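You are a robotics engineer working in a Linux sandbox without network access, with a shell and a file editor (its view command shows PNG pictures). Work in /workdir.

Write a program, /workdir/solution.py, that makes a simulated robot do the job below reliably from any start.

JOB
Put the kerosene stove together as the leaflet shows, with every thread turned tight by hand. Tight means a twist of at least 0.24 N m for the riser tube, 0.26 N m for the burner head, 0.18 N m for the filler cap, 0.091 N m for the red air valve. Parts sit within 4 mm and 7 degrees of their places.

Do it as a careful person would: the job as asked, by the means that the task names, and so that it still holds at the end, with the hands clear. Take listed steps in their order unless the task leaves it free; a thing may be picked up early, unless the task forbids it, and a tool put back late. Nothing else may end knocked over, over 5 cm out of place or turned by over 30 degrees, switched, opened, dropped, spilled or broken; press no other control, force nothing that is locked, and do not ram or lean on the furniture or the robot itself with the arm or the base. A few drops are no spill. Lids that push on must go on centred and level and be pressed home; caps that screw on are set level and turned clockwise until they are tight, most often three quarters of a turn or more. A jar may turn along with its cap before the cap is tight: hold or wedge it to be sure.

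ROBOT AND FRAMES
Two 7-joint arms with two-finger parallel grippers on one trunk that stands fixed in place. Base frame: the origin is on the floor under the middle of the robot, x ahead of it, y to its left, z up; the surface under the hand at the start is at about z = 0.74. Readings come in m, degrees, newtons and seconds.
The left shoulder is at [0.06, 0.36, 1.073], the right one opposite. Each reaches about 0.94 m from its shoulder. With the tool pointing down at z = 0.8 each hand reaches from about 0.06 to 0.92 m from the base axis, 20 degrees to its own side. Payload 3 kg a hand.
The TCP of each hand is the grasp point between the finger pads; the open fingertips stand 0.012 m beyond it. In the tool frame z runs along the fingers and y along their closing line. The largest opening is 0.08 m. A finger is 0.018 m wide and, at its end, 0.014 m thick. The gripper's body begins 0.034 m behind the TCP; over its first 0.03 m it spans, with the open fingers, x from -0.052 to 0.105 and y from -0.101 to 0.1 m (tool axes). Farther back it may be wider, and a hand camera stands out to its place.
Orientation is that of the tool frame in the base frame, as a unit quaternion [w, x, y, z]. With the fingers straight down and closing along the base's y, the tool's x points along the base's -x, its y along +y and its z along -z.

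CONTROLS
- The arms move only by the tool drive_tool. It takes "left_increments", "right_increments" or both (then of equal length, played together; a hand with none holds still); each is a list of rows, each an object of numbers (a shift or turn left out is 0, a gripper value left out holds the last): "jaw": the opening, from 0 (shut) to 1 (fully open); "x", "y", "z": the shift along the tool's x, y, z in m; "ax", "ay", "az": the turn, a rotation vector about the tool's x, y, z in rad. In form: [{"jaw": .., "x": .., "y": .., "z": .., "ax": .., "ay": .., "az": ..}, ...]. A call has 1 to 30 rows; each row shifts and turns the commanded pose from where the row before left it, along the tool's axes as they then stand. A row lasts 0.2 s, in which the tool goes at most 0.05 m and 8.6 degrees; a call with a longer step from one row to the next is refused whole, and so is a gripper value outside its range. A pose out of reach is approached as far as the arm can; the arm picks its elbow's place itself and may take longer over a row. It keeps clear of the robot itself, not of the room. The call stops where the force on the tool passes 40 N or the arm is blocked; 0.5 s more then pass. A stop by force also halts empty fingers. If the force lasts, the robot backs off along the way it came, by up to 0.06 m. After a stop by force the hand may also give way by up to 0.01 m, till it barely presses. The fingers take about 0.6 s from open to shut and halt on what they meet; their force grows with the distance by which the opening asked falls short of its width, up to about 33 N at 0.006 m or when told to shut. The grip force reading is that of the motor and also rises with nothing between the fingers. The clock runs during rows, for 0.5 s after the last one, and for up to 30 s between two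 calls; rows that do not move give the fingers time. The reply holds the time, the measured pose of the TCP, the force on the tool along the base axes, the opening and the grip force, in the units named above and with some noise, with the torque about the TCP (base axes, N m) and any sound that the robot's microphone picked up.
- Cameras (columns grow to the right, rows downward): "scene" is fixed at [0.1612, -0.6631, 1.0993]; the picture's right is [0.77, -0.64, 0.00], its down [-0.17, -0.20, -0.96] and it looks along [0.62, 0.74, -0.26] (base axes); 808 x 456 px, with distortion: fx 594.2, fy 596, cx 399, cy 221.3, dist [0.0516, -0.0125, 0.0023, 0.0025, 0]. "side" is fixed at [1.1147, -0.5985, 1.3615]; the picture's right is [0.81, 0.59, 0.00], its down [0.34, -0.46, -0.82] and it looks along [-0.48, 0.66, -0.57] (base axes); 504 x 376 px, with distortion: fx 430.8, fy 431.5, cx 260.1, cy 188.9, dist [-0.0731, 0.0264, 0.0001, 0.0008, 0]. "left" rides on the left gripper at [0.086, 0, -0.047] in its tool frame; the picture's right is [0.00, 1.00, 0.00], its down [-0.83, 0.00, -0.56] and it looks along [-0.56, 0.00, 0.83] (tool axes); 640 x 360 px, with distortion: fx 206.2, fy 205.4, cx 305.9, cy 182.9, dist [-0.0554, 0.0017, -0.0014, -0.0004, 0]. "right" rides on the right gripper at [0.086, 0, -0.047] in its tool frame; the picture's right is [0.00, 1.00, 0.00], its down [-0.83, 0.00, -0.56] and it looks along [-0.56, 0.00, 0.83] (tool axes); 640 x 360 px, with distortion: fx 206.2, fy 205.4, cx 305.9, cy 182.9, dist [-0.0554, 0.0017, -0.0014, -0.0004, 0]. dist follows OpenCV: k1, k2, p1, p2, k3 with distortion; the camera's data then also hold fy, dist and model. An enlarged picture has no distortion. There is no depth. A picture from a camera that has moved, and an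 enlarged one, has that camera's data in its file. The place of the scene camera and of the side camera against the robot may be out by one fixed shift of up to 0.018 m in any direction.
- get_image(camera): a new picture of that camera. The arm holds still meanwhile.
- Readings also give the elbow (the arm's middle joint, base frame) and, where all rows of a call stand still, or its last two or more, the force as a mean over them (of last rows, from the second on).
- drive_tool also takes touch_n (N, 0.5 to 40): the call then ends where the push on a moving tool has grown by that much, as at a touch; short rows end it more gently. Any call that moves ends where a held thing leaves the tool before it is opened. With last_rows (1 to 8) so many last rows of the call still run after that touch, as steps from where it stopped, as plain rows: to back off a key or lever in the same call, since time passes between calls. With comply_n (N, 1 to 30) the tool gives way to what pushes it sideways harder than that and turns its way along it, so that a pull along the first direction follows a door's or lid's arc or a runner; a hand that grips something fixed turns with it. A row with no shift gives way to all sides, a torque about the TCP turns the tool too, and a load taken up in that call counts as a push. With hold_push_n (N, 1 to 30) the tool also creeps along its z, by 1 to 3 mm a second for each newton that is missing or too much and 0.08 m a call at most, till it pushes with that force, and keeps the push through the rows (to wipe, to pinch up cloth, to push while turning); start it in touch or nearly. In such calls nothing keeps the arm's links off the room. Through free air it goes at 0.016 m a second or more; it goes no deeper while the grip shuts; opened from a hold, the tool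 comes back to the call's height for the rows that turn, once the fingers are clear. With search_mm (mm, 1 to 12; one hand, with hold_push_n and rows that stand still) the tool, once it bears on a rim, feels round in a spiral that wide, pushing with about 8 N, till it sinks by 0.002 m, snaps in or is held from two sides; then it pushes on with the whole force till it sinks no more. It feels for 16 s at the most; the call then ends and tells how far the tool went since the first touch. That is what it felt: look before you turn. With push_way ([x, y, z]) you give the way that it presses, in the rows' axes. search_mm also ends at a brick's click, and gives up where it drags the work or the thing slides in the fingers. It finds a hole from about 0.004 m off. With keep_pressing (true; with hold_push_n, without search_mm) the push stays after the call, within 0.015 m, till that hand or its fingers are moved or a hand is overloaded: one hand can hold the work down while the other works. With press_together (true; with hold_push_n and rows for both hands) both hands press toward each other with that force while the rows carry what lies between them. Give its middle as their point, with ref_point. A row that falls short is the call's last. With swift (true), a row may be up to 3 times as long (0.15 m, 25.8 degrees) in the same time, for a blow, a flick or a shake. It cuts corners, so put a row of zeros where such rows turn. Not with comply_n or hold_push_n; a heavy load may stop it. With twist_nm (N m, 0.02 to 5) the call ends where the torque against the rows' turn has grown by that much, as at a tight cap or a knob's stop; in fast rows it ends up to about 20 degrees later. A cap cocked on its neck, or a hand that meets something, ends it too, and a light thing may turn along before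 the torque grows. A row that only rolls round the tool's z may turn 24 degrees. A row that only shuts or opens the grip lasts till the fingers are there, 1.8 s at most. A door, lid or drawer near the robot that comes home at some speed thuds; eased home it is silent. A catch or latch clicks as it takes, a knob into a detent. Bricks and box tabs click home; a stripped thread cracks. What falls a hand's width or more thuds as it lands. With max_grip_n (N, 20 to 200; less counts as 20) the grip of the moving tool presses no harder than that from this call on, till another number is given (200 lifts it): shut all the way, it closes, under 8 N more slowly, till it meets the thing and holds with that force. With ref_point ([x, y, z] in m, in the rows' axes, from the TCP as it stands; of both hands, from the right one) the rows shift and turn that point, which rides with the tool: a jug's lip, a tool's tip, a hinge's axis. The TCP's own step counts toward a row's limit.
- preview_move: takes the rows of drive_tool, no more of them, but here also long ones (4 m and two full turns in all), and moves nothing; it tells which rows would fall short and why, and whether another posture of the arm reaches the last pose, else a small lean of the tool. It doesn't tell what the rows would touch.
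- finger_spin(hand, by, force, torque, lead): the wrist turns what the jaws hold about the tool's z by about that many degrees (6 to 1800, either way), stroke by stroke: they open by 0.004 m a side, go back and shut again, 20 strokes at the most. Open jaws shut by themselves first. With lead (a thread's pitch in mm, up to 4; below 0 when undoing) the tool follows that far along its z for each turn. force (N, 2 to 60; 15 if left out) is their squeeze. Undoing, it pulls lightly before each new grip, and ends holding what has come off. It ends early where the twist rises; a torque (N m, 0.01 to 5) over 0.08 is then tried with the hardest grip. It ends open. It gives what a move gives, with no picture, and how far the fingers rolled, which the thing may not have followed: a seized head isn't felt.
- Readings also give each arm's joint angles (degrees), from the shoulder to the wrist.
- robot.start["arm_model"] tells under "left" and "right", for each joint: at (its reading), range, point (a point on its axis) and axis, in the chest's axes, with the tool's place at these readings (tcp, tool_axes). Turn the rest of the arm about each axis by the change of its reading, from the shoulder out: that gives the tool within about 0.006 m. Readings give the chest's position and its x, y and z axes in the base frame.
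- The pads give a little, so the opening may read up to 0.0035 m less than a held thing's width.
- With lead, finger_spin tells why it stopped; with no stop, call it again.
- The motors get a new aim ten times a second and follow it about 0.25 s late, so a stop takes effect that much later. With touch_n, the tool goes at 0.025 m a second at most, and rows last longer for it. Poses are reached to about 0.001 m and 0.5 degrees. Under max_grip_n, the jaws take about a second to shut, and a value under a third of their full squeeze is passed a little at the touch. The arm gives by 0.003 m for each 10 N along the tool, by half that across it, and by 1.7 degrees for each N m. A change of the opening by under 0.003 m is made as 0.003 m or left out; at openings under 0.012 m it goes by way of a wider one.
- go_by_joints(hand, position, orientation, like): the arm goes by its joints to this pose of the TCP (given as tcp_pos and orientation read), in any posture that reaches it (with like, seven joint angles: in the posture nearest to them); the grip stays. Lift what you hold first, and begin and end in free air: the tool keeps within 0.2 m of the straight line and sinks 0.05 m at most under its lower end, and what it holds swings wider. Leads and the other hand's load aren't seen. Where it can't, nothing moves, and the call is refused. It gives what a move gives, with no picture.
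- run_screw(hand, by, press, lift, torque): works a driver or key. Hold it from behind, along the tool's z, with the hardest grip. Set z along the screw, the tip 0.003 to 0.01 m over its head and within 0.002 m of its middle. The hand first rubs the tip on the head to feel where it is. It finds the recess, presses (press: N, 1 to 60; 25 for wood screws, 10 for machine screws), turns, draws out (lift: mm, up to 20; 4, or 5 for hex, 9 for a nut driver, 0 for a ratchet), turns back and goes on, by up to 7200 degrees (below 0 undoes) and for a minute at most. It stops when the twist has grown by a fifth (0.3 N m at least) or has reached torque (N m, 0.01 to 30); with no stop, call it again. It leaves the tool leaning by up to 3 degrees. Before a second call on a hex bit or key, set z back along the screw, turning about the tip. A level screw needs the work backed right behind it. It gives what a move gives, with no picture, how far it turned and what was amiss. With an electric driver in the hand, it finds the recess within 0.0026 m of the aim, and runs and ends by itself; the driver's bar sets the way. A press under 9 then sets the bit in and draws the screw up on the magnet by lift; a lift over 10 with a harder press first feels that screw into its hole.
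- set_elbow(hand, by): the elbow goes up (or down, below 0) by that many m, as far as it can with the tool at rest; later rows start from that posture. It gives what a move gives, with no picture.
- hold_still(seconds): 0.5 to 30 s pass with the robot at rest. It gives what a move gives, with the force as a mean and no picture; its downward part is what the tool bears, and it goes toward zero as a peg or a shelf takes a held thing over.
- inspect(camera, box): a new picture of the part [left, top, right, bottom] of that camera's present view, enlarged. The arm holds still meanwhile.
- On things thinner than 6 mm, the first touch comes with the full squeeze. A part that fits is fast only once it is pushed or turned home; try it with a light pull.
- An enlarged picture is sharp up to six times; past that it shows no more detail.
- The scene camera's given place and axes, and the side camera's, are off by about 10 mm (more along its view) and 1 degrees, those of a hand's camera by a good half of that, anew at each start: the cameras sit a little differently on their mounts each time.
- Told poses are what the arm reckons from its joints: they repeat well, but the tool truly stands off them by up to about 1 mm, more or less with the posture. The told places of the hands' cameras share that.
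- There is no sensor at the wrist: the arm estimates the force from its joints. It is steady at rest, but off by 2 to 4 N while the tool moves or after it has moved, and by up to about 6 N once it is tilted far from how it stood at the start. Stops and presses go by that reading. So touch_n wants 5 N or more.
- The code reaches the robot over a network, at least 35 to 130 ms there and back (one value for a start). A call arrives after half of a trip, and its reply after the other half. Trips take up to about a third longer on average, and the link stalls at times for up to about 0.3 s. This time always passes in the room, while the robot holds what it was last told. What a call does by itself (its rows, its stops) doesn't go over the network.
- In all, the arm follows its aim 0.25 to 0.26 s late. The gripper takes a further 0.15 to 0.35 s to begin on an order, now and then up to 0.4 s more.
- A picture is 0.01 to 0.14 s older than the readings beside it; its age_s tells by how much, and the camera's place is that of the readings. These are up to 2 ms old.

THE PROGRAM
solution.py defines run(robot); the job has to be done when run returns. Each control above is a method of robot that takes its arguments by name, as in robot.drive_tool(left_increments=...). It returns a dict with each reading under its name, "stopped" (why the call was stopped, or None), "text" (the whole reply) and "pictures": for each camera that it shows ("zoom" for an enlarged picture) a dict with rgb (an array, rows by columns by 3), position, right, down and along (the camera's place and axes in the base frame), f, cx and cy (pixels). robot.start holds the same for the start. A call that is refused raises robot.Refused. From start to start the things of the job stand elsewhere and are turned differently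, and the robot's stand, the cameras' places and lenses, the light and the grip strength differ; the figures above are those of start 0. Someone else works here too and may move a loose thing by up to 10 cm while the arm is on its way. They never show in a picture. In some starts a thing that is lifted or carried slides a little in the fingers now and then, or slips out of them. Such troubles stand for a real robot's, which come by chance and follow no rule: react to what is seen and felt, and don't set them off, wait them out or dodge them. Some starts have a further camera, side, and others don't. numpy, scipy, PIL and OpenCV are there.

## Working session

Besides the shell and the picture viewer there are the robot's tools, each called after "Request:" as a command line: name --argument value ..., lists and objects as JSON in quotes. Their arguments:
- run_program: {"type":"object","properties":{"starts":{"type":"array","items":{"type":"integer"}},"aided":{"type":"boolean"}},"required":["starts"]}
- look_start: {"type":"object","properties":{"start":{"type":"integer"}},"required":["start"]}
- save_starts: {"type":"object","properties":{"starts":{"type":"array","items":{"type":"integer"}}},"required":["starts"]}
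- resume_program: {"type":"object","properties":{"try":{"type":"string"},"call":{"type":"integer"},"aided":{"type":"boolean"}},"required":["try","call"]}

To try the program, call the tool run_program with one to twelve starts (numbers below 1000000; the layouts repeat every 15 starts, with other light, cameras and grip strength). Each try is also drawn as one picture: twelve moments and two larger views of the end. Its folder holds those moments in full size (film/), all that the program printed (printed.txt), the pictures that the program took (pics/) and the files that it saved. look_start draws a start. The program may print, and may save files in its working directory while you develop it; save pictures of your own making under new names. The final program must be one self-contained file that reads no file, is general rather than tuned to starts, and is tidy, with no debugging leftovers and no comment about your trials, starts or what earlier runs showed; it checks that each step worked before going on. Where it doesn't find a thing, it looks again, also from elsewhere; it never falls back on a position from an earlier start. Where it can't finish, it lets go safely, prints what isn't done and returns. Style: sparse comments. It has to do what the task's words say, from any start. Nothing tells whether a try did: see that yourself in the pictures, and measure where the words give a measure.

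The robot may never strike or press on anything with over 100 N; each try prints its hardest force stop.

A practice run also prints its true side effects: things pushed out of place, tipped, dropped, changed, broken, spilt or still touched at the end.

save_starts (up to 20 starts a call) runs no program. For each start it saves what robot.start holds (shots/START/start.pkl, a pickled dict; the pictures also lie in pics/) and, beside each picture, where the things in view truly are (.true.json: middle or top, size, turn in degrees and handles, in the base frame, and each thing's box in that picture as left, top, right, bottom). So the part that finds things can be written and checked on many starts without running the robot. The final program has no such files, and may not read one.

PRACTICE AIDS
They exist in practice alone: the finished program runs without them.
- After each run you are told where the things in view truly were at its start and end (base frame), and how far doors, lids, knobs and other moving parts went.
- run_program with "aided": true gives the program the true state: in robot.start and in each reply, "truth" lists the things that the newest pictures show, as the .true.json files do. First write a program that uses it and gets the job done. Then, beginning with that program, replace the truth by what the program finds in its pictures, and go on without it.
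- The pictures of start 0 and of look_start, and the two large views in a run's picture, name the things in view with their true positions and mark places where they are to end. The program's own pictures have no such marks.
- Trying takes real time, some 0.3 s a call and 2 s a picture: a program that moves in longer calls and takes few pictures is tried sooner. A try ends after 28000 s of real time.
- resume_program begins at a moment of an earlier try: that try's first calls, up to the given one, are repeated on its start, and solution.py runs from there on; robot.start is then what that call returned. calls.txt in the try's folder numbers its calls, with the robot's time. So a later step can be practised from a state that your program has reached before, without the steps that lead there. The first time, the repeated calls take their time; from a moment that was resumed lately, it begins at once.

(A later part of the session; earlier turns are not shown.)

```bash
cd /workdir && cat src/j_order.py
```

```text
# ---------------------------------------------------------------- making room

# seat: the part's pose on the tank; depth: how far it goes on or in; travel: how much of that a thread takes;
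# twist: the torque that the thread has to stand: more than counts as tight, less than turns the tank along
Step = collections.namedtuple('Step', 'part seat depth travel twist', defaults=[0.0, 0.0])


def leaflet_steps(w):
    return [
        Step(w.strainer, NECK @ lift(-14 * MM), 14 * MM),
        Step(w.filler_cap, NECK @ lift(-11.2 * MM), 20 * MM, 4.6 * MM, 0.26),
        Step(w.valve, NECK @ lift(12.8 * MM), 8 * MM, 2.8 * MM, 0.2),
        Step(w.plunger, PUMP @ lift(-32 * MM), 32 * MM),
        Step(w.riser, BOSS, 11 * MM, 4.9 * MM, 0.28),
        Step(w.cup, BOSS @ lift(26.2 * MM), 15 * MM),
        Step(w.burner, BOSS @ lift(29.1 * MM), 12 * MM, 3.8 * MM, 0.3),
        Step(w.inner_cap, BOSS @ lift(79.1 * MM), 10 * MM),
        Step(w.outer_cap, BOSS @ lift(73.1 * MM), 21 * MM),
        Step(w.guard, BOSS @ lift(62.1 * MM), 38 * MM),
        *(Step(leg, socket @ lift(-28 * MM), 28 * MM) for leg, socket in zip(w.legs, SOCKETS)),
        Step(w.ring, lift(201.5 * MM), 9 * MM),
    ]


def levelled(T):
    return pose([*T[:2, 3], TABLE]) @ spin(heading(T[:3, 0]))


class Workshop(Cell):
    """Brings parts within reach, and moves aside what is in the hand's way."""

    def __init__(self, robot):
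        super().__init__(robot)
        self.steps = {step.part: step for step in leaflet_steps(self.world)}
        self.block_home = None
        self.fetched = collections.Counter()  # how often each part was to be fetched from behind the tank

    def seat(self, step):
        if self.world.tank.T is None:
            raise Mishap('the tank has moved')
        return self.world.tank.T @ step.seat

    def seat_site(self, step, relief):
        seat = self.seat(step) @ lift(step.travel)
        return Site([seat @ spin(a) for a in TURNS[::8 if step.part is self.world.ring else 1]], relief, seat[:3, 2], lean=95 * DEG)

    def foreseen(self, part, *skip):
        """The relief as it will be when the part's turn comes."""
        earlier = list(itertools.takewhile(lambda t: t is not part, self.steps))
        stove = [apply(self.seat(self.steps[t]), t.model.cloud) for t in earlier]
        return Relief(np.concatenate([self.world.cloud(part, *earlier, *skip), *stove]))

    def pick(self, part, relief, goal=None, aside=np.zeros(3)):
        return cheapest(transfers(self.arms.values(), part, Site(spun(part, shifted(part.T, aside)), relief), goal))

    def shut_in(self, part, *ignored):
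        """Whether the stove will keep the hands from the part, should either stand a little off its measured place."""
        relief = self.foreseen(part, *ignored)
        asides = [np.zeros(3)] if part.base else [bearing(a * DEG) * 0.012 for a in (0, 120, 240)]
        return not all(self.pick(part, relief, aside=aside) for aside in asides)

    def spots(self, thing, room, count=12):
        """Free places on the table, the handiest first."""
        world, radius = self.world, thing.model.radius
        cloud = np.r_[world.cloud(thing), room[room[:, 2] < TABLE + 2 * radius + 0.03], self.block_way()]
        points = grid([0.2, 0.6, 0], 0.015) + [0.72, 0, TABLE]
        gap, tall_gap = (cKDTree(c[:, :2]).query(points[:, :2])[0] for c in (cloud, cloud[cloud[:, 2] > TABLE + 0.05]))
        inset = world.inset(points) - radius
        far = np.sort([np.maximum(norm(points[:, :2] - a.chain.shoulder[:2]) - 0.73, 0) for a in self.arms.values()], 0)
        cost = (3 * np.maximum(0.05 + radius - gap, 0) + 1.5 * np.maximum(0.14 - tall_gap, 0) + 3 * np.maximum(0.05 - inset, 0)
                + 3 * far[0] + 0.25 * np.minimum(far[1], 0.15) + 0.15 * norm(points - thing.middle))
        cost[(gap < radius + 0.012) | (inset < 0.015)] = np.inf
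        for _ in range(count):
            if np.isfinite(cost.min()):
                yield points[cost.argmin()]
                cost[norm(points - points[cost.argmin()]) < 0.06] = np.inf

    def relay(self, part, room=np.zeros((0, 3))):
        """Puts the part elsewhere on the table, as well placed for its step as can be."""
        arms, now, later = self.arms.values(), Relief(self.world.cloud(part)), self.foreseen(part)
        source, seat = Site(spun(part, part.T), now), self.seat_site(self.steps[part], later)
        options = []
        for spot, rest in itertools.product(self.spots(part, room), part.rests):
            tipping = part.model.tipping if rest[2, 2] > 0.99 else 45 * DEG
            if rest[2, 2] < min(part.T[2, 2], 0) - 0.3 or tipping < 5 * DEG:
                continue
            onward = np.array([t.cost for t in transfers(arms, part, Site(resting(part, rest, spot), later), seat)])
            alike = len(onward) if rest[2, 2] > 0.99 and not part.model.folds else 2
            onward = np.minimum(onward.reshape(-1, alike).min(1).repeat(alike), 12 - 2 * rest[2, 2])
            tilts = [t for t in np.array([0, 10, -10, 20, -20]) * DEG
                     if not t or abs(t) < tipping / 2 and abs(rest[2, 2] - part.T[2, 2]) > 0.2]
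            goal = Site([T for t in tilts for T in resting(part, rest, spot, t)], now,
                        costs=np.concatenate([onward + 3 * abs(t) for t in tilts]))
            options.append(cheapest(transfers(arms, part, source, goal)))
            if sum(bool(o) and o.cost < 9 for o in options) >= 3:
                break
        transfer = cheapest(options)
        if not transfer:
            raise Mishap(f'there is no place to put the {part.name}')
        self.take(part, transfer)
        self.move(shifted(self.arm.T, EZ * 0.03), 0.01)
        self.set_down(transfer.goal, transfer.place)

    def put_away(self):
        """Lays what the hand holds on the table."""
        part, grasp = self.held, self.grasp._replace(G=inv(self.grip))
        relief, spots = Relief(self.world.cloud(part)), list(self.spots(part, np.zeros((0, 3)), 6))
        for drop, tilt in itertools.product(np.array([0, 5, 15, 30]) * MM, np.array([0, 10, -10, 20, -20, 35, -35]) * DEG):
            rests = [r for r in part.rests if r[2, 2] < 0.99 or part.model.tipping > max(2 * abs(tilt), 5 * DEG)]
            poses = [T for spot in spots for rest in rests for T in resting(part, rest, spot + EZ * drop, tilt)]
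            if poses:
                costs, q = Site(poses, relief, costs=np.array([1 - T[2, 2] for T in poses])).rate(self.arm, [grasp])
                if np.isfinite(costs.min()):
                    return self.set_down(poses[costs.argmin()], q[0, costs.argmin()])
        raise Mishap(f'there is no place to put the {part.name}')

    def make_way(self, part, room=np.zeros((0, 3)), depth=0):
        """Moves aside whatever keeps the hands from the part, and keeps it out of `room` too."""
        world = self.world
        if self.pick(part, Relief(world.cloud(part))):
            return
        small = sorted((t for t in world.known(part) if t in self.steps and not t.base), key=lambda t: -norm(t.middle - part.middle))
        big = [world.block] + [world.tank] * (not world.riser.fitted)
        blockers = [t for t in big + small if t in world.known(part, part.base) and norm(t.middle - part.middle) < 0.45]
        pick = lambda ignored: self.pick(part, Relief(world.cloud(part, *world.group(*ignored))))
        transfer = depth < 2 and pick(blockers)
        if not transfer:
            world.forget(part)
            raise Mishap(f'the {part.name} cannot be reached')
        for thing in list(blockers):
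            harder = pick([t for t in blockers if t is not thing])
            if harder:
                transfer = harder
                blockers.remove(thing)
        dbg('make way', part.name, [t.name for t in blockers])  #D
        room = np.r_[room, room_for(transfer)]
        for thing in reversed(blockers):
            if thing in big:
                self.shift(thing, room, part)
            else:
                self.make_way(thing, room, depth + 1)
                self.relay(thing, room)

    def unfit(self, poses):
        """How far each of the tank's poses is from one in which it stands firm with its threads and sockets in reach."""
        points = np.array([T[:3, 3] for T in (BOSS, NECK, PUMP @ lift(0.03), *SOCKETS)])
        points = points @ poses[:, :3, :3].transpose(0, 2, 1) + poses[:, None, :3, 3]
        far = np.min([norm(points[..., :2] - a.chain.shoulder[:2]) for a in self.arms.values()], 0)
        beyond = far - [0.775, 0.775, 0.81, 0.85, 0.85, 0.85]
        return np.maximum(beyond.max(1), (0.012 - self.world.inset(points[:, 3:])).max(1))

    def block_way(self):
        """Points on the table that the block passes on its way home."""
        if self.block_home is None or self.world.block.T is None:
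            return np.zeros((0, 3))
        foot = BLOCK.cloud[BLOCK.cloud[:, 2] < MM]
        return underside(np.concatenate([apply(T, foot) for T in between(self.world.block.T, self.block_home, 8)]))

    def shift(self, thing, room=np.zeros((0, 3)), spare=None, home=None):
        """Drags the tank or the block out of `room`, or home. Parts in its way are moved first, except the one to spare."""
        world, group, start = self.world, self.world.group(thing), levelled(thing.T)
        around, reach, turns = (start, 0.3, (0, -15, 15, -35, 35)) if home is None else (home, 0.016, (0, -8, 8))
        goals = np.concatenate([shifted([around @ spin(a * DEG)] * len(shifts), shifts)
                                for shifts in [grid([0.7 * reach, reach, 0], min(reach, 0.015))] for a in turns])
        costs = norm((goals - around)[:, :3, 3]) + 0.06 * norm((goals - around)[:, :3, 0])
        if thing is world.tank:
            costs += 0.6 * np.abs(goals[:, 1, 3]) + np.where(self.unfit(goals) < -0.01, 0, np.inf)
            room = np.r_[room, self.block_way()]
        else:
            costs += 4 * np.maximum(0.02 - np.min([world.inset(goals @ [x, 0, 0, 1]) for x in (-0.1, 0.1)], 0), 0)
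        shape = Relief(np.concatenate([apply(start @ inv(thing.T) @ t.T, t.model.cloud) for t in group]))

        def hits(poses, points, berth):
            points = np.maximum(points, [-np.inf, -np.inf, TABLE + BERTHS[berth] + MM])
            return shape.gaps(start @ inv(poses), points, [berth])[0] < 0 if len(points) else np.zeros(len(poses), bool)

        loose = [t for t in world.known(spare) if t in self.steps and not t.base]
        fixed, feet = underside(world.cloud(*group, *loose)), [underside(apply(t.T, t.model.cloud)) for t in loose]
        usable = np.flatnonzero(np.isfinite(costs))
        usable = usable[~hits(goals[usable], np.r_[room, fixed], 4 if home is None else 2)]
        options = []
        for k in usable[costs[usable].argsort()][:900:1 + len(usable) // 900]:
            way = between(start, goals[k], int(norm(apply(goals[k] - start, thing.model.corners)).max() / 0.01) + 1)
            if not hits(way[1:], fixed, 2).any():
                met = [t for t, foot in zip(loose, feet) if hits(way[1:], foot, 2).any() or hits(way[-1:], foot, 4).any()]
                options.append((costs[k] + 0.2 * len(met), k, way, met))
        for _, k, way, met in sorted(options, key=lambda o: o[:2])[:120:3]:
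            relief = Relief(world.cloud(*group, *met))
            source = Site([thing.T], Relief(world.cloud(thing, *met)))
            transfer = cheapest(transfers(self.arms.values(), thing, source, Site(way[-1:], relief)))
            if transfer and relief.hand_gap(way @ transfer.grasp.G, transfer.grasp.width + 2 * MM).min() > -MM:
                break
        else:
            raise Mishap(f'the {thing.name} cannot be moved aside')
        dbg('shift', thing.name, start[:2, 3] / MM, way[-1][:2, 3] / MM, round(heading((inv(start) @ way[-1])[:3, 0]) / DEG), [t.name for t in met])  #D
        swept = underside(np.concatenate([apply(T, thing.model.cloud) for T in way]))
        for part in met:
            self.make_way(part, np.r_[room, swept], 1)
            self.relay(part, np.r_[room, swept])
        if thing is world.block and self.block_home is None:
            self.block_home = start
        self.drag(thing, transfer)

    def study_tank(self):
        tank = self.world.tank
        self.survey([tank])
        self.look_at(apply(tank.T, [T[:3, 3] for T in (NECK, PUMP, BOSS)]), tank)
        self.look_again(tank)
        T, edges = best_third(self.portrait(tank), TANK, tank.T, [2 * MM] * 3 + [0.02] * 3, self.world.solids(tank))
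        dbg('study', round(edges, 2), round(heading((inv(tank.T) @ T)[:3, 0]) / DEG), T[:3, 3] / MM, round(np.arccos(T[2, 2]) / DEG, 1))  #D
        tank.T = T

    def prepare(self):
        """While the tank is still bare: stands it within reach, and fetches the parts that the stove would shut in."""
        world = self.world
        self.study_tank()
        for _ in range(14):
            self.survey([world.tank])
            loose = [t for t in world.known() if t in self.steps]
            part = next((t for t in loose if self.fetched[t] < 3 and self.shut_in(t, world.block, *loose)), None)
            if self.unfit(world.tank.T[None])[0] > 0 or not world.tank.T[2, 2] > np.cos(2.5 * DEG):
                self.shift(world.tank)
            elif part:
                self.fetched[part] += 1
                self.make_way(part)
                self.relay(part)
            else:
                return
```

```bash
cd /workdir && cat src/k_job.py
```

```text
# ---------------------------------------------------------------- the job

PROUD = 2.8 * MM  # a part that stands higher than this is put on anew


class Job(Workshop):
    def __init__(self, robot):
        super().__init__(robot)
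        self.finished = set()

    def fetch(self, step):
        """Takes the part so that it can go straight to its seat."""
        part, world = step.part, self.world
        for _ in range(6):
            self.survey([part, world.tank])
            relief, seat = Relief(world.cloud(part)), self.seat(step)
            transfer = self.pick(part, relief, self.seat_site(step, relief))
            if transfer:
                self.take(part, transfer)
                on_seat = norm(part.T[:3, 3] - seat[:3, 3]) < step.depth + 5 * MM
                self.move(shifted(self.arm.T, (seat[:3, 2] if on_seat else EZ) * 0.04), 0.01)
                return transfer
            if self.pick(part, relief):
                self.relay(part)
            else:
                self.make_way(part)
        raise Mishap(f'the {part.name} cannot be brought to its seat')

    def find_tank(self, step, dragged=False):
        """Measures the tank from close by. `dragged`: it may have turned along with the step's part."""
        world, part, tank = self.world, step.part, self.world.tank
        points = apply(self.seat(step), [EZ * step.depth, EZ * 0])
        views = [self.picture(points, max(norm(part.model.corners[:, :2]).max(), 0.016) + 4 * MM), self.glance()]
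        if norm(self.seat(step)[:3, 3] - points[1]) > 5 * MM:
            raise Mishap('the tank has moved')
        stove, others = world.stove(part), world.solids(*set(world.group(tank)) - {part})
        reach, slack = [4 * MM, 4 * MM, 0], [4 * MM, 4 * MM, 1 * MM, 0.004, 0.004, 0.05]
        T, edges = locate(views, stove, [levelled(tank.T)], reach, slack, others)
        if dragged:
            swung = [turned(T, -EZ * a, points[1]) for a in np.arange(3, 46, 3) * DEG]
            other, other_edges = locate(views[1:], stove, swung, reach, slack, others)
            dbg('dragged?', round(other_edges, 2), round(refine(views[1:], stove, T, slack, others)[1], 2), rotvec(other[:3, :3] @ T[:3, :3].T)[2] / DEG)  #D
            if other_edges > refine(views[1:], stove, T, slack, others)[1] + 0.02:
                T, edges = refine(views, stove, other, slack, others)
        dbg('tank', round(edges, 2), (T - tank.T)[:3, 3] / MM, rotvec(T[:3, :3] @ tank.T[:3, :3].T) / DEG, T[:3, 3] / MM, view=(views[0], [(stove, T)], others))  #D
        if edges < 0.22:
            world.forget(tank)
            raise Mishap('the tank has moved')
        tank.T = T

    def aim(self, step):
        """The tool's pose with the held part on its seat."""
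        part = step.part
        self.measure_grip()
        self.find_tank(step)
        seat = self.seat(step) @ lift(step.travel)
        R = rot(swing(part.T[:3, 2], seat[:3, 2])) @ part.T[:3, :3]
        if part is self.world.ring:
            R = R @ rot(EZ * wrap(heading(R.T @ seat[:3, 0]), 2 * np.pi / 3))
        return pose(seat[:3, 3], R) @ inv(self.grip)

    def insert(self, step, goal):
        """Puts the held part on its seat, or on the start of its thread. False if it doesn't go there."""
        arm, axis, foot = self.arm, (goal @ self.grip)[:3, 2], self.grip[:3, 3]
        way, half = (-axis @ goal[:3, :3]).tolist(), (step.depth - step.travel) / 2
        short = lambda: apply(arm.T - goal, foot) @ axis
        above = shifted(goal, axis * (2 * half + 3 * MM))
        self.move(above, 0.01, about=foot)
        arm.settle(above, 0.25 * MM, foot)
        dbg('above', apply(arm.T - above, foot) / MM, arm.read('ft_force'))  #D
        arm.move(shifted(goal, -axis * 6 * MM), 2 * MM, touch_n=7)
        arm.drive(pause(3))
        dbg('inserted', round(short() / MM, 1), apply(arm.T - goal, foot) / MM, arm.read('ft_force'))  #D
        if short() > (5 if step.part is self.world.strainer else 2.5) * MM:
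            arm.drive(pause(2), hold_push_n=10, search_mm=3, push_way=way)
            dbg('searched', round(short() / MM, 1), apply(arm.T - goal, foot) / MM, arm.read('ft_force'), arm.readings['text'].split('clock')[0])  #D
        if 2 * MM < short() < half and not step.travel and step.part is not self.world.strainer:
            arm.drive(pause(6), hold_push_n=20, push_way=way)
            arm.drive(pause(2), hold_push_n=3, push_way=way)
            dbg('pressed', round(short() / MM, 1), arm.read('ft_force'))  #D
        self.check(None)
        return -3.5 * MM < short() < half

    def inspect_fit(self, step):
        """Measures the part on its seat. Returns its pose in the seat's frame, or None if it is not to be seen there."""
        part, seat = step.part, self.seat(step)
        part.base, part.local = self.world.tank, step.seat @ lift(step.travel / 2)
        view, others = self.portrait(part, 8 * MM), self.world.solids(part)
        guesses = [part.T @ spin(a) for a in (TURNS[:12] if part is self.world.valve else [0])]
        fit = lambda aside: locate([view], part.model, guesses, [aside, aside, 9 * MM],
                                   [0.5 * MM, 0.5 * MM, 5 * MM, 0.02, 0.02, 0.1], others, seat[:3, :3])
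        T, edges = fit(0)
        if edges < 0.33:
            T, edges = max((T, edges + 0.03), fit(3 * MM), key=lambda f: f[1])
        local, colours = inv(seat) @ T, colour_fit(view, part.model, T, others)[1]
        dbg('fitted', part.name, round(edges, 2), round(colours, 2), local[:3, 3] / MM, round(angle_between(seat[:3, 2], T[:3, 2]) / DEG, 1), view=(view, [(part.model, T)], others))  #D
        part.local = step.seat @ lift(local[2, 3]) @ spin(heading(local[:3, 0]))
        return local if edges > 0.28 and colours > 0.2 else None

    def check_fit(self, step):
        local = self.inspect_fit(step)
        if local is None or local[2, 3] > step.travel + PROUD:
            raise Mishap(f'the {step.part.name} is not to be seen down on its seat')
        return local

    def review(self, step):
        """Looks from a fresh side whether the part is on its seat."""
        part, world = step.part, self.world
        self.survey([world.tank])
        self.look_at(apply(self.seat(step), part.model.corners), part)
        self.find_tank(step)
        local = self.inspect_fit(step)
        if local is None:
            world.forget(part)
        elif local[2, 3] > step.travel + PROUD:
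            part.attach(None)

    def place(self, step):
        part = step.part
        transfer = self.fetch(step)
        self.reach(transfer.goal @ lift(step.depth + 0.03) @ inv(self.grip), transfer.place)
        for _ in range(3):
            goal = self.aim(step)
            axis = (goal @ self.grip)[:3, 2]
            if self.insert(step, goal):
                break
            self.move(shifted(goal, axis * (step.depth + 0.03)), 0.01)
        else:
            raise Mishap(f'the {part.name} does not go onto its seat')
        self.let_go(transfer.grasp.width, axis)
        part.attach(self.world.tank)

    def plan_strokes(self, step):
        """The arm, grasp, posture and first pose for turning a part, and the angle of a stroke."""
        part, valve = step.part, step.part is self.world.valve
        site = Site([spun_like(self.seat(step), part.T) @ spin(a) for a in TURNS], Relief(self.world.cloud(part)))
        some = [g for g in grasps(part.model, part.grips) if g.kind == (0, 0, 0)][:10]
        for count in (12,) if valve else (12, 9, 6, 4, 2):
            options = []
            for arm in self.arms.values():
                for grasp, cost, q in zip(some, *site.rate(arm, some)):
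                    jumps = np.where(np.abs(q - np.roll(q, 1, 0)).max(1) > 40 * DEG, np.inf, 0)
                    worst = np.max([cost] + [np.roll(cost, k + 1) + np.roll(jumps, k) for k in range(count)], 0)
                    k = worst[::12].argmin() * 12 if valve else worst.argmin()
                    options.append(Transfer(worst[k] + grasp.cost + 0.3 * (arm is not self.arm), arm, grasp, site.poses[k], pick=q[k]))
            if cheapest(options):
                return cheapest(options), count * 15 * DEG
        raise Mishap(f'there is no room to turn the {part.name}')

    def twist(self, axis, angle, rate, **options):
        """Turns the hand clockwise about a point. Returns how far it went, and whether the twist stopped it."""
        arm, start = self.arm, self.arm.T
        about, count = apply(inv(start), axis), int(angle / rate) + 1
        step = turned(start, -EZ * angle / count, axis)
        stopped = arm.drive(rows_to(start, step, 0.01, np.pi, about) * count, **options)
        went = wrap(heading(start[:3, 0]) - heading(arm.T[:3, 0]) - angle / 2) + angle / 2
        dbg('twist', round(went / DEG), round((arm.T - start)[2, 3] / MM, 1), arm.read('ft_force'), arm.read('wrist_torque')[2], round(arm.opening / MM, 1), stopped and stopped[:70])  #D
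        if stopped and 'torque' not in stopped:
            raise Mishap(f'the arm was stopped: {stopped}')
        return went, bool(stopped)

    def turn_home(self, step, axis, stroke):
        """One stroke with the part in the grip. True once the part stands against the full twist time after time."""
        arm, stalls, stopped = self.arm, 0, False
        while stalls < 3 and stroke > (0 if stopped else 10 * DEG):
            if stopped:
                arm.jaw(arm.opening + 4 * MM)
                arm.jaw(0)
                went, stopped = self.twist(axis, 12 * DEG, 1.5 * DEG, twist_nm=step.twist)
                stalls = stalls + 1 if stopped and went < 5 * DEG else 0
            else:
                went, stopped = self.twist(axis, stroke, 6 * DEG, twist_nm=step.twist, hold_push_n=6)
            stroke -= max(went, DEG)
        if stalls == 3 and step.part is not self.world.valve:
            self.twist(axis, 10 * DEG, 1.5 * DEG, hold_push_n=6)  # as hard as the pads hold
        return stalls == 3

    def tighten(self, step):
        part, valve = step.part, step.part is self.world.valve
        plan, stroke = self.plan_strokes(step)
        arm, grasp = plan.arm, plan.grasp
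        dbg('tighten', part.name, arm.side, round(plan.cost, 2), round(stroke / DEG), grasp.G[:3, 3] / MM)  #D
        self.use(arm)
        self.reach(shifted(plan.source @ grasp.G, EZ * 0.045), plan.pick)
        wide, yaw = ajar(0.028 if valve else grasp.width), heading(plan.source[:3, 0])
        stalled, at_seat = False, 0.0
        arm.jaw(wide)
        try:
            for k in range(int(8 * 2 * np.pi / stroke)):
                self.find_tank(step, dragged=stalled or at_seat > 0)
                local = self.check_fit(step)
                at_seat += stroke * (local[2, 3] < 1.2 * MM)
                slipping = at_seat > 800 * DEG and not valve  # the pads slip before the twist stops the hand
                if (stalled or slipping) and local[2, 3] < 1.5 * MM:
                    return
                T = self.seat(step) @ local
                start = pose(T[:3, 3]) @ spin(yaw + valve * wrap(heading(T[:3, 0]) - yaw, np.pi))
                if k:
                    arm.settle(start @ grasp.G, 0.5 * MM)
                    arm.jaw(0)
                else:
                    self.close_on(part, grasp, start @ grasp.G)
                stalled = self.turn_home(step, T[:3, 3], stroke)
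                arm.jaw(wide)
                back = (heading(start[:3, 0]) - heading((arm.T @ inv(grasp.G))[:3, 0]) + 0.2) % (2 * np.pi) - 0.2
                count = int(abs(back) / (20 * DEG)) + 1
                self.check(arm.drive([{'z': -4 * MM}] + [{'az': -back / count}] * count))
        finally:
            arm.jaw(wide)
            arm.move(shifted(arm.T, EZ * 0.05), 0.015)
        raise Mishap(f'the {part.name} does not come tight')

    def persist(self, task, *arguments, tries=6):
        """Does the task, and begins it anew after a mishap. False if it never works."""
        for _ in range(tries):
            try:
                if self.held:
                    self.put_away()
                task(*arguments)
                return True
            except Mishap as mishap:
                print(f'Mishap: {mishap}.')
                dbg('MISHAP', mishap)  #D
        return False

    def carry_out(self, step):
        part = step.part
        if part.fitted or part.T is None and part in self.unseen:
            self.review(step)
        if not part.fitted:
            self.place(step)
        if step.twist:
            self.tighten(step)
        else:
            self.check_fit(step)
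        part.local = spun_like(step.seat, part.local)
        self.finished.add(part)

    def return_block(self):
        block = self.world.block
        self.survey([block])
        astray = inv(self.block_home) @ block.T
        if norm(astray[:2, 3]) > 0.03 or abs(heading(astray[:3, 0])) > 15 * DEG:
            self.shift(block, home=self.block_home)

    def work(self):
        for arm in self.arms.values():
            self.persist(arm.calibrate, tries=3)
        self.persist(self.survey, self.world.things, 4, tries=2)
        self.persist(self.prepare)
        for step in self.steps.values():
            if not self.persist(self.carry_out, step):
                break
        if self.block_home is not None and not self.persist(self.return_block, tries=3):
            print('The block is not back in its place.')
        self.persist(self.park, tries=3)


def run(robot):
    job = Job(robot)
    job.work()
    undone = [part.name for part in job.steps if part not in job.finished]
    print('Not done: ' + ', '.join(undone) + '.' if undone else 'The stove is put together.')
```

```bash
cd /workdir && cat src/i_cell.py
```

```text
# ---------------------------------------------------------------- looking, taking and carrying

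LOOKOUTS = [  # hand, place of the tool, yaw and pitch in degrees
    ('left', (0.70, 0.40, 1.09), 0, -10), ('left', (0.68, 0.13, 1.09), 0, -10),
    ('right', (0.68, -0.13, 1.09), 0, -10), ('right', (0.70, -0.40, 1.09), 0, -10),
    ('right', (0.80, -0.28, 1.06), 90, -10), ('right', (0.74, -0.06, 1.07), 180, -20), ('right', (0.58, -0.25, 1.0), 0, -10),
    ('right', (0.72, -0.55, 1.04), 0, 0), ('right', (0.72, -0.05, 1.06), 60, 0),
    ('left', (0.80, 0.28, 1.06), -90, -10), ('left', (0.74, 0.06, 1.07), 180, -20), ('left', (0.58, 0.25, 1.0), 0, -10),
    ('left', (0.72, 0.58, 1.04), 0, 0), ('left', (0.72, 0.05, 1.06), -60, 0),
]


class Cell:
    """Both arms and the table. One arm works at a time, the other one waits beside the robot."""

    def __init__(self, robot):
        self.world = World()
        readings = dict(robot.start)
        self.arms = {side: Arm(robot, readings, side) for side in ('left', 'right')}
        self.out = set(self.arms.values())
        self.arm = self.arms['left']
        self.unseen = set()  # things that were looked for from everywhere in vain
        self.held = None  # the thing in the working hand
        self.grasp, self.grip, self.width = None, EYE, 0.0  # the planned grasp, the thing's pose in the tool, the opening

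    def use(self, arm):
        for other in self.out - {arm}:
            self.arm = other
            self.park()
        self.arm = arm
        self.out.add(arm)

    def park(self):
        goal = pose([0.36, 0.55 * np.sign(self.arm.chain.shoulder[1]), 1.08], aimed(0))
        self.travel(self.arm.chain.solve([goal])[0][0])
        self.out.discard(self.arm)

    def travel(self, q):
        arm = self.arm
        load = apply(self.grip, self.held.model.cloud) if self.held else np.zeros((1, 3))
        for stop in route(arm, q, Relief(self.world.cloud(self.held)), load):
            start = arm.q
            count = int(np.ceil(np.abs((stop - start) * [1, 1, 1, 1, 1, 1, 0.25]).max() / (40 * DEG) - 0.005))
            postures = np.linspace(start, stop, count + 1)[1:]
            for posture, T in zip(postures, arm.chain.forward(postures)[0]):
                self.check(arm.go(T, posture))

    def reach(self, goal, near):
        """Travels to the pose or, at the end of the arm's reach, nearly there; in a posture like `near`."""
        inward = unit((self.arm.chain.shoulder - goal[:3, 3]) * [1, 1, 0])
        q, ok = self.arm.chain.follow(np.array([shifted(goal, inward * d * MM) for d in (0, 4, 8, 15)]), np.tile(near, (4, 1)))
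        if not ok.any():
            raise Mishap('a pose is out of reach')
        self.travel(q[ok.argmax()])

    def check(self, stopped):
        thing = self.held
        if thing and self.arm.opening < self.width - min(4 * MM, self.width / 2):
            self.arm.drive(pause(4))
            self.width = self.arm.opening
            dbg('slipped', thing.name, self.width / MM)  #D
            if self.width > 1.2 * MM:
                raise Mishap(f'the {thing.name} has turned in the fingers')
            self.held = None
            self.world.forget(thing)
            raise Mishap(f'the {thing.name} slipped out of the fingers')
        if stopped:
            raise Mishap(f'the arm was stopped: {stopped}')

    def move(self, goal, length=0.03, **options):
        self.check(self.arm.move(goal, length, **options))

    def picture(self, points=None, margin=0.0):
        self.arm.rest()
        view = self.arm.picture(points, margin)
        self.check(None)
        if self.held:
            self.held.T = view.tool @ self.grip
        return view

    def portrait(self, thing, margin=6 * MM):
        return self.picture(apply(thing.T, thing.model.corners), margin)

    def glance(self):
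        """Takes a whole picture, forgets what is no longer where it was and names what is new."""
        world, view = self.world, self.picture()
        if world.leaflet.T is None or len(world.leaflet_views) < 4:
            world.find_leaflet(view)
        table = 1 - grown(view.likeness('table') < 0.3, 1)
        for thing in world.known(self.held, world.leaflet, *world.legs):
            if not thing.base and norm(thing.middle - view.eye) < 0.42:
                points = sample(view, thing.model, thing.T, 100)[0]
                seen = view.inside(view.project(points)) & ~hidden(points, view.eye, world.solids(thing) + view.blinds)
                bare = 0.75 if thing.model.radius < 0.05 else 0.25
                if seen.sum() > max(0.5 * len(seen), 10) and lookup(view, table, points[seen]).mean() > bare:
                    dbg('gone', thing.name, view=(view, [(thing.model, thing.T)], []))  #D
                    world.forget(thing)
        world.find_legs(view)
        tried = []
        while world.doubtful() and len(tried) < 25:
            blob = next((b for b in world.blobs(view) if all(norm(b.mean(0) - p) > 6 * MM for p in tried)), None)
            if blob is None:
                break
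            tried.append(blob.mean(0))
            thing = world.learn(self.picture(blob, 0.015 + 0.15 * norm(np.ptp(blob, axis=0))), blob)
            dbg('blob', blob.mean(0)[:2] / MM, len(blob), thing and (thing.name, round(thing.certainty, 2), thing.middle / MM, round(np.arccos(thing.T[2, 2]) / DEG)))  #D
        return view

    def survey(self, wanted, at_least=0):
        """Looks at the table from one place after another until all is found. Only the wanted things have to be."""
        lookouts = LOOKOUTS if at_least else sorted(LOOKOUTS, key=lambda lookout: lookout[0] != self.arm.side)
        for k, (side, place, yaw, pitch) in enumerate(lookouts):
            if k >= at_least and all(t.T is not None for t in wanted) and self.unseen.issuperset(self.world.missing()):
                return
            arm = self.arms[side]
            q, ok = arm.chain.solve([pose(place, aimed(yaw * DEG, pitch * DEG))])
            if ok[0] and (arm is self.arm or not self.held):
                self.use(arm)
                self.travel(q[0])
                if not self.held and arm.opening < 0.07:
                    arm.jaw(FULL_OPENING)
                self.glance()
        self.unseen = set(self.world.missing())
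        for thing in wanted:
            if thing.T is None:
                raise Mishap(f'the {thing.name} is not to be seen')

    def look_at(self, points, *skip):
        """Takes an empty hand to where its camera has a clear view of the points."""
        relief, others = Relief(self.world.cloud()), self.world.solids(*skip)
        tools = np.array([pose(points.mean(0) + EZ * height, aimed(a)) for height in (0.09, 0.14, 0.21) for a in TURNS])
        costs = [3 * hidden(points, apply(T, MOUNT[:3, 3]), others).mean() + 5 * T[2, 3] for T in tools]
        costs += np.where(relief.hand_gap(tools, FULL_OPENING, 3) > 0, 0, np.inf) + 0.5 * (tools[:, :3, 0] @ self.arm.T[:3, 0] > 0.7)
        options = []
        for arm in self.arms.values():
            q, ok = arm.chain.solve(tools)
            total = np.where(ok & (relief.forearm_gap(arm.chain.forearm(q)) > 0), costs + arm.chain.strain(q), np.inf)
            options.append(Transfer(total.min() + 0.3 * (arm is not self.arm), arm, pick=q[total.argmin()]))
        best = cheapest(options)
        if not best:
            raise Mishap('there is no place to look from')
        self.use(best.arm)
        self.travel(best.pick)
        self.arm.jaw(FULL_OPENING)

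    def measure(self, thing, view):
        """Fits a thing that stands by itself to a close picture. False if it is not there."""
        others, model = self.world.solids(thing), thing.model
        tilt = 0.02 if thing in (self.world.tank, *self.world.legs) else 0.004 if thing.upright else 0.015
        guesses = [turned(thing.T, EZ * a * DEG, thing.middle) for a in ((0, -3, 3) if model.folds or not thing.upright else (0,))]
        T, edges = locate([view], model, thing.rolled(guesses), [7 * MM, 7 * MM, 0], [6 * MM, 6 * MM, 1 * MM, tilt, tilt, 0.1], others)
        colours = colour_fit(view, model, T, others)[1]
        dbg('measure', thing.name, round(edges, 2), round(colours, 2), (apply(T, model.centre) - thing.middle) / MM, T[:3, 3] / MM, view=(view, [(model, T)], others))  #D
        if edges < 0.22 or colours < 0.3:
            return False
        thing.T = T if model.folds and abs(T[2, 2]) > 0.5 else spun_like(T, thing.T)
        thing.certainty = max(thing.certainty, edges + 0.5 * colours + 0.6)
        return True

    def look_again(self, thing):
        if not self.measure(thing, self.portrait(thing, 10 * MM)):
            self.world.forget(thing.base or thing)
            self.world.forget(thing)
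            raise Mishap(f'the {thing.name} is not where it should be')

    def take(self, thing, transfer):
        """Looks at the thing from close by and grips it."""
        arm, grasp, world = transfer.arm, transfer.grasp, self.world
        dbg('take', thing.name, arm.side, round(transfer.cost, 2), 'pitch', round(grasp.pitch / DEG), grasp.G[:3, 3] / MM, 'lean', round(np.arccos(-(transfer.source @ grasp.G)[2, 2]) / DEG), round(np.arccos(-(transfer.goal @ grasp.G)[2, 2]) / DEG), 'goal', transfer.goal[:3, 3] / MM, round(np.arccos(transfer.goal[2, 2]) / DEG))  #D
        self.use(arm)
        thing.T = transfer.source
        goal = thing.T @ grasp.G
        self.reach(shifted(goal, backing(goal) * STAND_OFF), transfer.pick)
        arm.jaw(ajar(grasp.width))
        before = {t: t.middle for t in world.known()}
        self.glance()
        if any(t.T is None or norm(t.middle - p) > 0.012 for t, p in before.items()):
            raise Mishap('something on the table has moved')
        self.look_again(thing)
        goal = thing.T @ grasp.G
        thing.failures[arm.side, grasp.kind] += 1
        self.close_on(thing, grasp, shifted(goal, EZ * max(-over_table(goal, arm.opening), 0)))
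        thing.failures[arm.side, grasp.kind] -= 1
        thing.attach(None)
        self.held, self.grasp, self.width = thing, grasp, arm.opening
        self.grip = inv(arm.T) @ thing.T
        self.grip = shifted(self.grip, -EY * (self.grip @ grasp.G @ lift(PAD_MIDDLE))[1, 3])

    def close_on(self, thing, grasp, goal):
        arm, near = self.arm, shifted(goal, backing(goal) * 0.028)
        self.move(near, 0.02)
        arm.settle(near, 0.8 * MM)
        arm.move(goal, 4 * MM, touch_n=7)
        dbg('at grasp', (arm.T - goal)[:3, 3] / MM, arm.read('ft_force'))  #D
        if norm((arm.T - goal)[:3, 3]) > 3 * MM:
            arm.move(shifted(goal, backing(goal) * STAND_OFF))
            raise Mishap(f'the fingers met something beside the {thing.name}')
        arm.settle(goal, 0.6 * MM)
        if thing.model is VALVE and over_table(goal, arm.opening) < 4 * MM:
            self.feel_table()
        arm.jaw(0)
        dbg('gripped', round(arm.opening / MM, 1), round(grasp.width / MM, 1), arm.read('grip_force'), arm.read('ft_force'))  #D
        if not -4 * MM < arm.opening - grasp.width < 2.5 * MM:
            self.let_go(grasp.width)
            raise Mishap(f'the grip on the {thing.name} failed')

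    def feel_table(self):
        """Brings the fingertips down to just over the table."""
        arm = self.arm
        arm.move(shifted(arm.T, -EZ * (over_table(arm.T, arm.opening) + 4.5 * MM)), 0.5 * MM, touch_n=5)
        arm.drive(pause(2))
        dbg('table', round(over_table(arm.T, arm.opening) / MM + 1, 1), arm.read('ft_force'))  #D

    def let_go(self, width, way=None):
        arm = self.arm
        if self.held:
            self.held.T, self.held = arm.T @ self.grip, None
        arm.jaw(min(width + 4 * MM, FULL_OPENING))
        arm.jaw(ajar(width))
        arm.move(shifted(arm.T, (backing(arm.T) if way is None else way) * STAND_OFF), 0.015)

    def measure_grip(self):
        """Fits the held thing to a picture: it may have slid in the fingers."""
        thing, model = self.held, self.held.model
        thing.T = self.arm.T @ self.grip
        views = [self.portrait(thing, 8 * MM)]
        if model is LEG:
            views.append(self.picture(apply(thing.T, [0 * EZ, 0.02 * EZ]), 0.015))
        others, tool = self.world.solids(thing), views[0].tool
        slack, pads = [2 * MM, 0.5 * MM, 2 * MM, 0.01, 0.03, 0.01], apply(tool, EZ * PAD_MIDDLE)
        if model is VALVE:  # too small to tell its distance by its size
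            T, edges = locate(views, model, thing.rolled([thing.T]), [3 * MM, 0, 0], [*slack[:2], 0.06 * MM, *slack[3:]], others, tool[:3, :3])
        else:
            T, edges = locate(views, model, [thing.T], [2 * MM, 0, 2 * MM], slack, others, tool[:3, :3])
        swung = [turned(thing.T, tool[:3, 1] * a, pads) for a in np.arange(-8, 9) * min(4 * DEG, 2.5 * MM / model.radius)]
        far, far_edges = locate(views, model, thing.rolled(swung), [9 * MM, 0, 9 * MM], slack, others, tool[:3, :3])
        near_edges = edges  #D
        if far_edges > edges + 0.06:
            T, edges = far, far_edges
        T = spun_like(T, thing.T) if model is VALVE else T
        grip = inv(tool) @ T
        dbg('in hand', thing.name, round(near_edges, 2), round(far_edges, 2), (grip - self.grip)[:3, 3] / MM, rotvec(grip[:3, :3] @ self.grip[:3, :3].T) / DEG, view=(views[0], [(model, T)], others))  #D
        if edges < 0.2:
            raise Mishap(f'the {thing.name} is not to be made out in the hand')
        thing.T, self.grip = T, grip

    def set_down(self, goal, near):
        """Carries the held thing to a pose on the table and leaves it there."""
        arm, thing = self.arm, self.held
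        self.reach(shifted(goal @ inv(self.grip), EZ * 0.03), near)
        with contextlib.suppress(Mishap):
            self.measure_grip()
        self.check(None)
        goal = goal @ inv(self.grip)
        lowest = min(apply(goal @ self.grip, thing.model.cloud)[:, 2].min() - TABLE, over_table(goal, ajar(self.width)))
        self.move(shifted(goal, EZ * (5 * MM - lowest)), 0.01)
        arm.move(shifted(goal, EZ * (-1.5 * MM - lowest)), 1.5 * MM, touch_n=5)
        dbg('set down', round((arm.T - goal)[2, 3] / MM + lowest / MM, 1), arm.read('ft_force'))  #D
        self.let_go(self.grasp.width)
        rest = min(thing.rests, key=lambda T: abs(np.arccos(T[2, 2]) - np.arccos(thing.T[2, 2])))
        up = unit(thing.T[2, :3] * [1, 1, 0] if abs(rest[2, 2]) < 0.99 else EX) * norm(rest[2, :2]) + EZ * rest[2, 2]
        T = turned(thing.T, swing(thing.T[:3, :3] @ up, EZ), thing.T[:3, 3])
        thing.T = pose([*T[:2, 3], TABLE + rest[2, 3]], T[:3, :3])
        self.look_again(thing)

    def drag(self, thing, transfer):
        """Moves the tank or the block just over the table's top."""
        arm, clearance = transfer.arm, (3 if thing is self.world.tank else 1) * MM
        self.take(thing, transfer)
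        sunk = TABLE - apply(thing.T, thing.model.cloud)[:, 2].min()
        try:
            for up in [shifted(arm.T, EZ * (clearance + sunk))] * 3:
                self.move(up, 2 * MM, wait=2)
            dbg('lifted', sunk / MM, (arm.T - up)[2, 3] / MM, arm.read('ft_force'))  #D
            goal = transfer.goal @ inv(self.grip)
            self.move(shifted(goal, EZ * clearance), 5 * MM, turn=2 * DEG, touch_n=18)
            dbg('dragged', (arm.T - goal)[:3, 3] / MM, arm.read('ft_force'))  #D
        finally:
            if self.held:
                arm.move(shifted(arm.T, -EZ * (clearance + 3 * MM)), 1.5 * MM, touch_n=12)
                self.let_go(transfer.grasp.width)
        thing.T = levelled(thing.T)
        self.look_again(thing)
```

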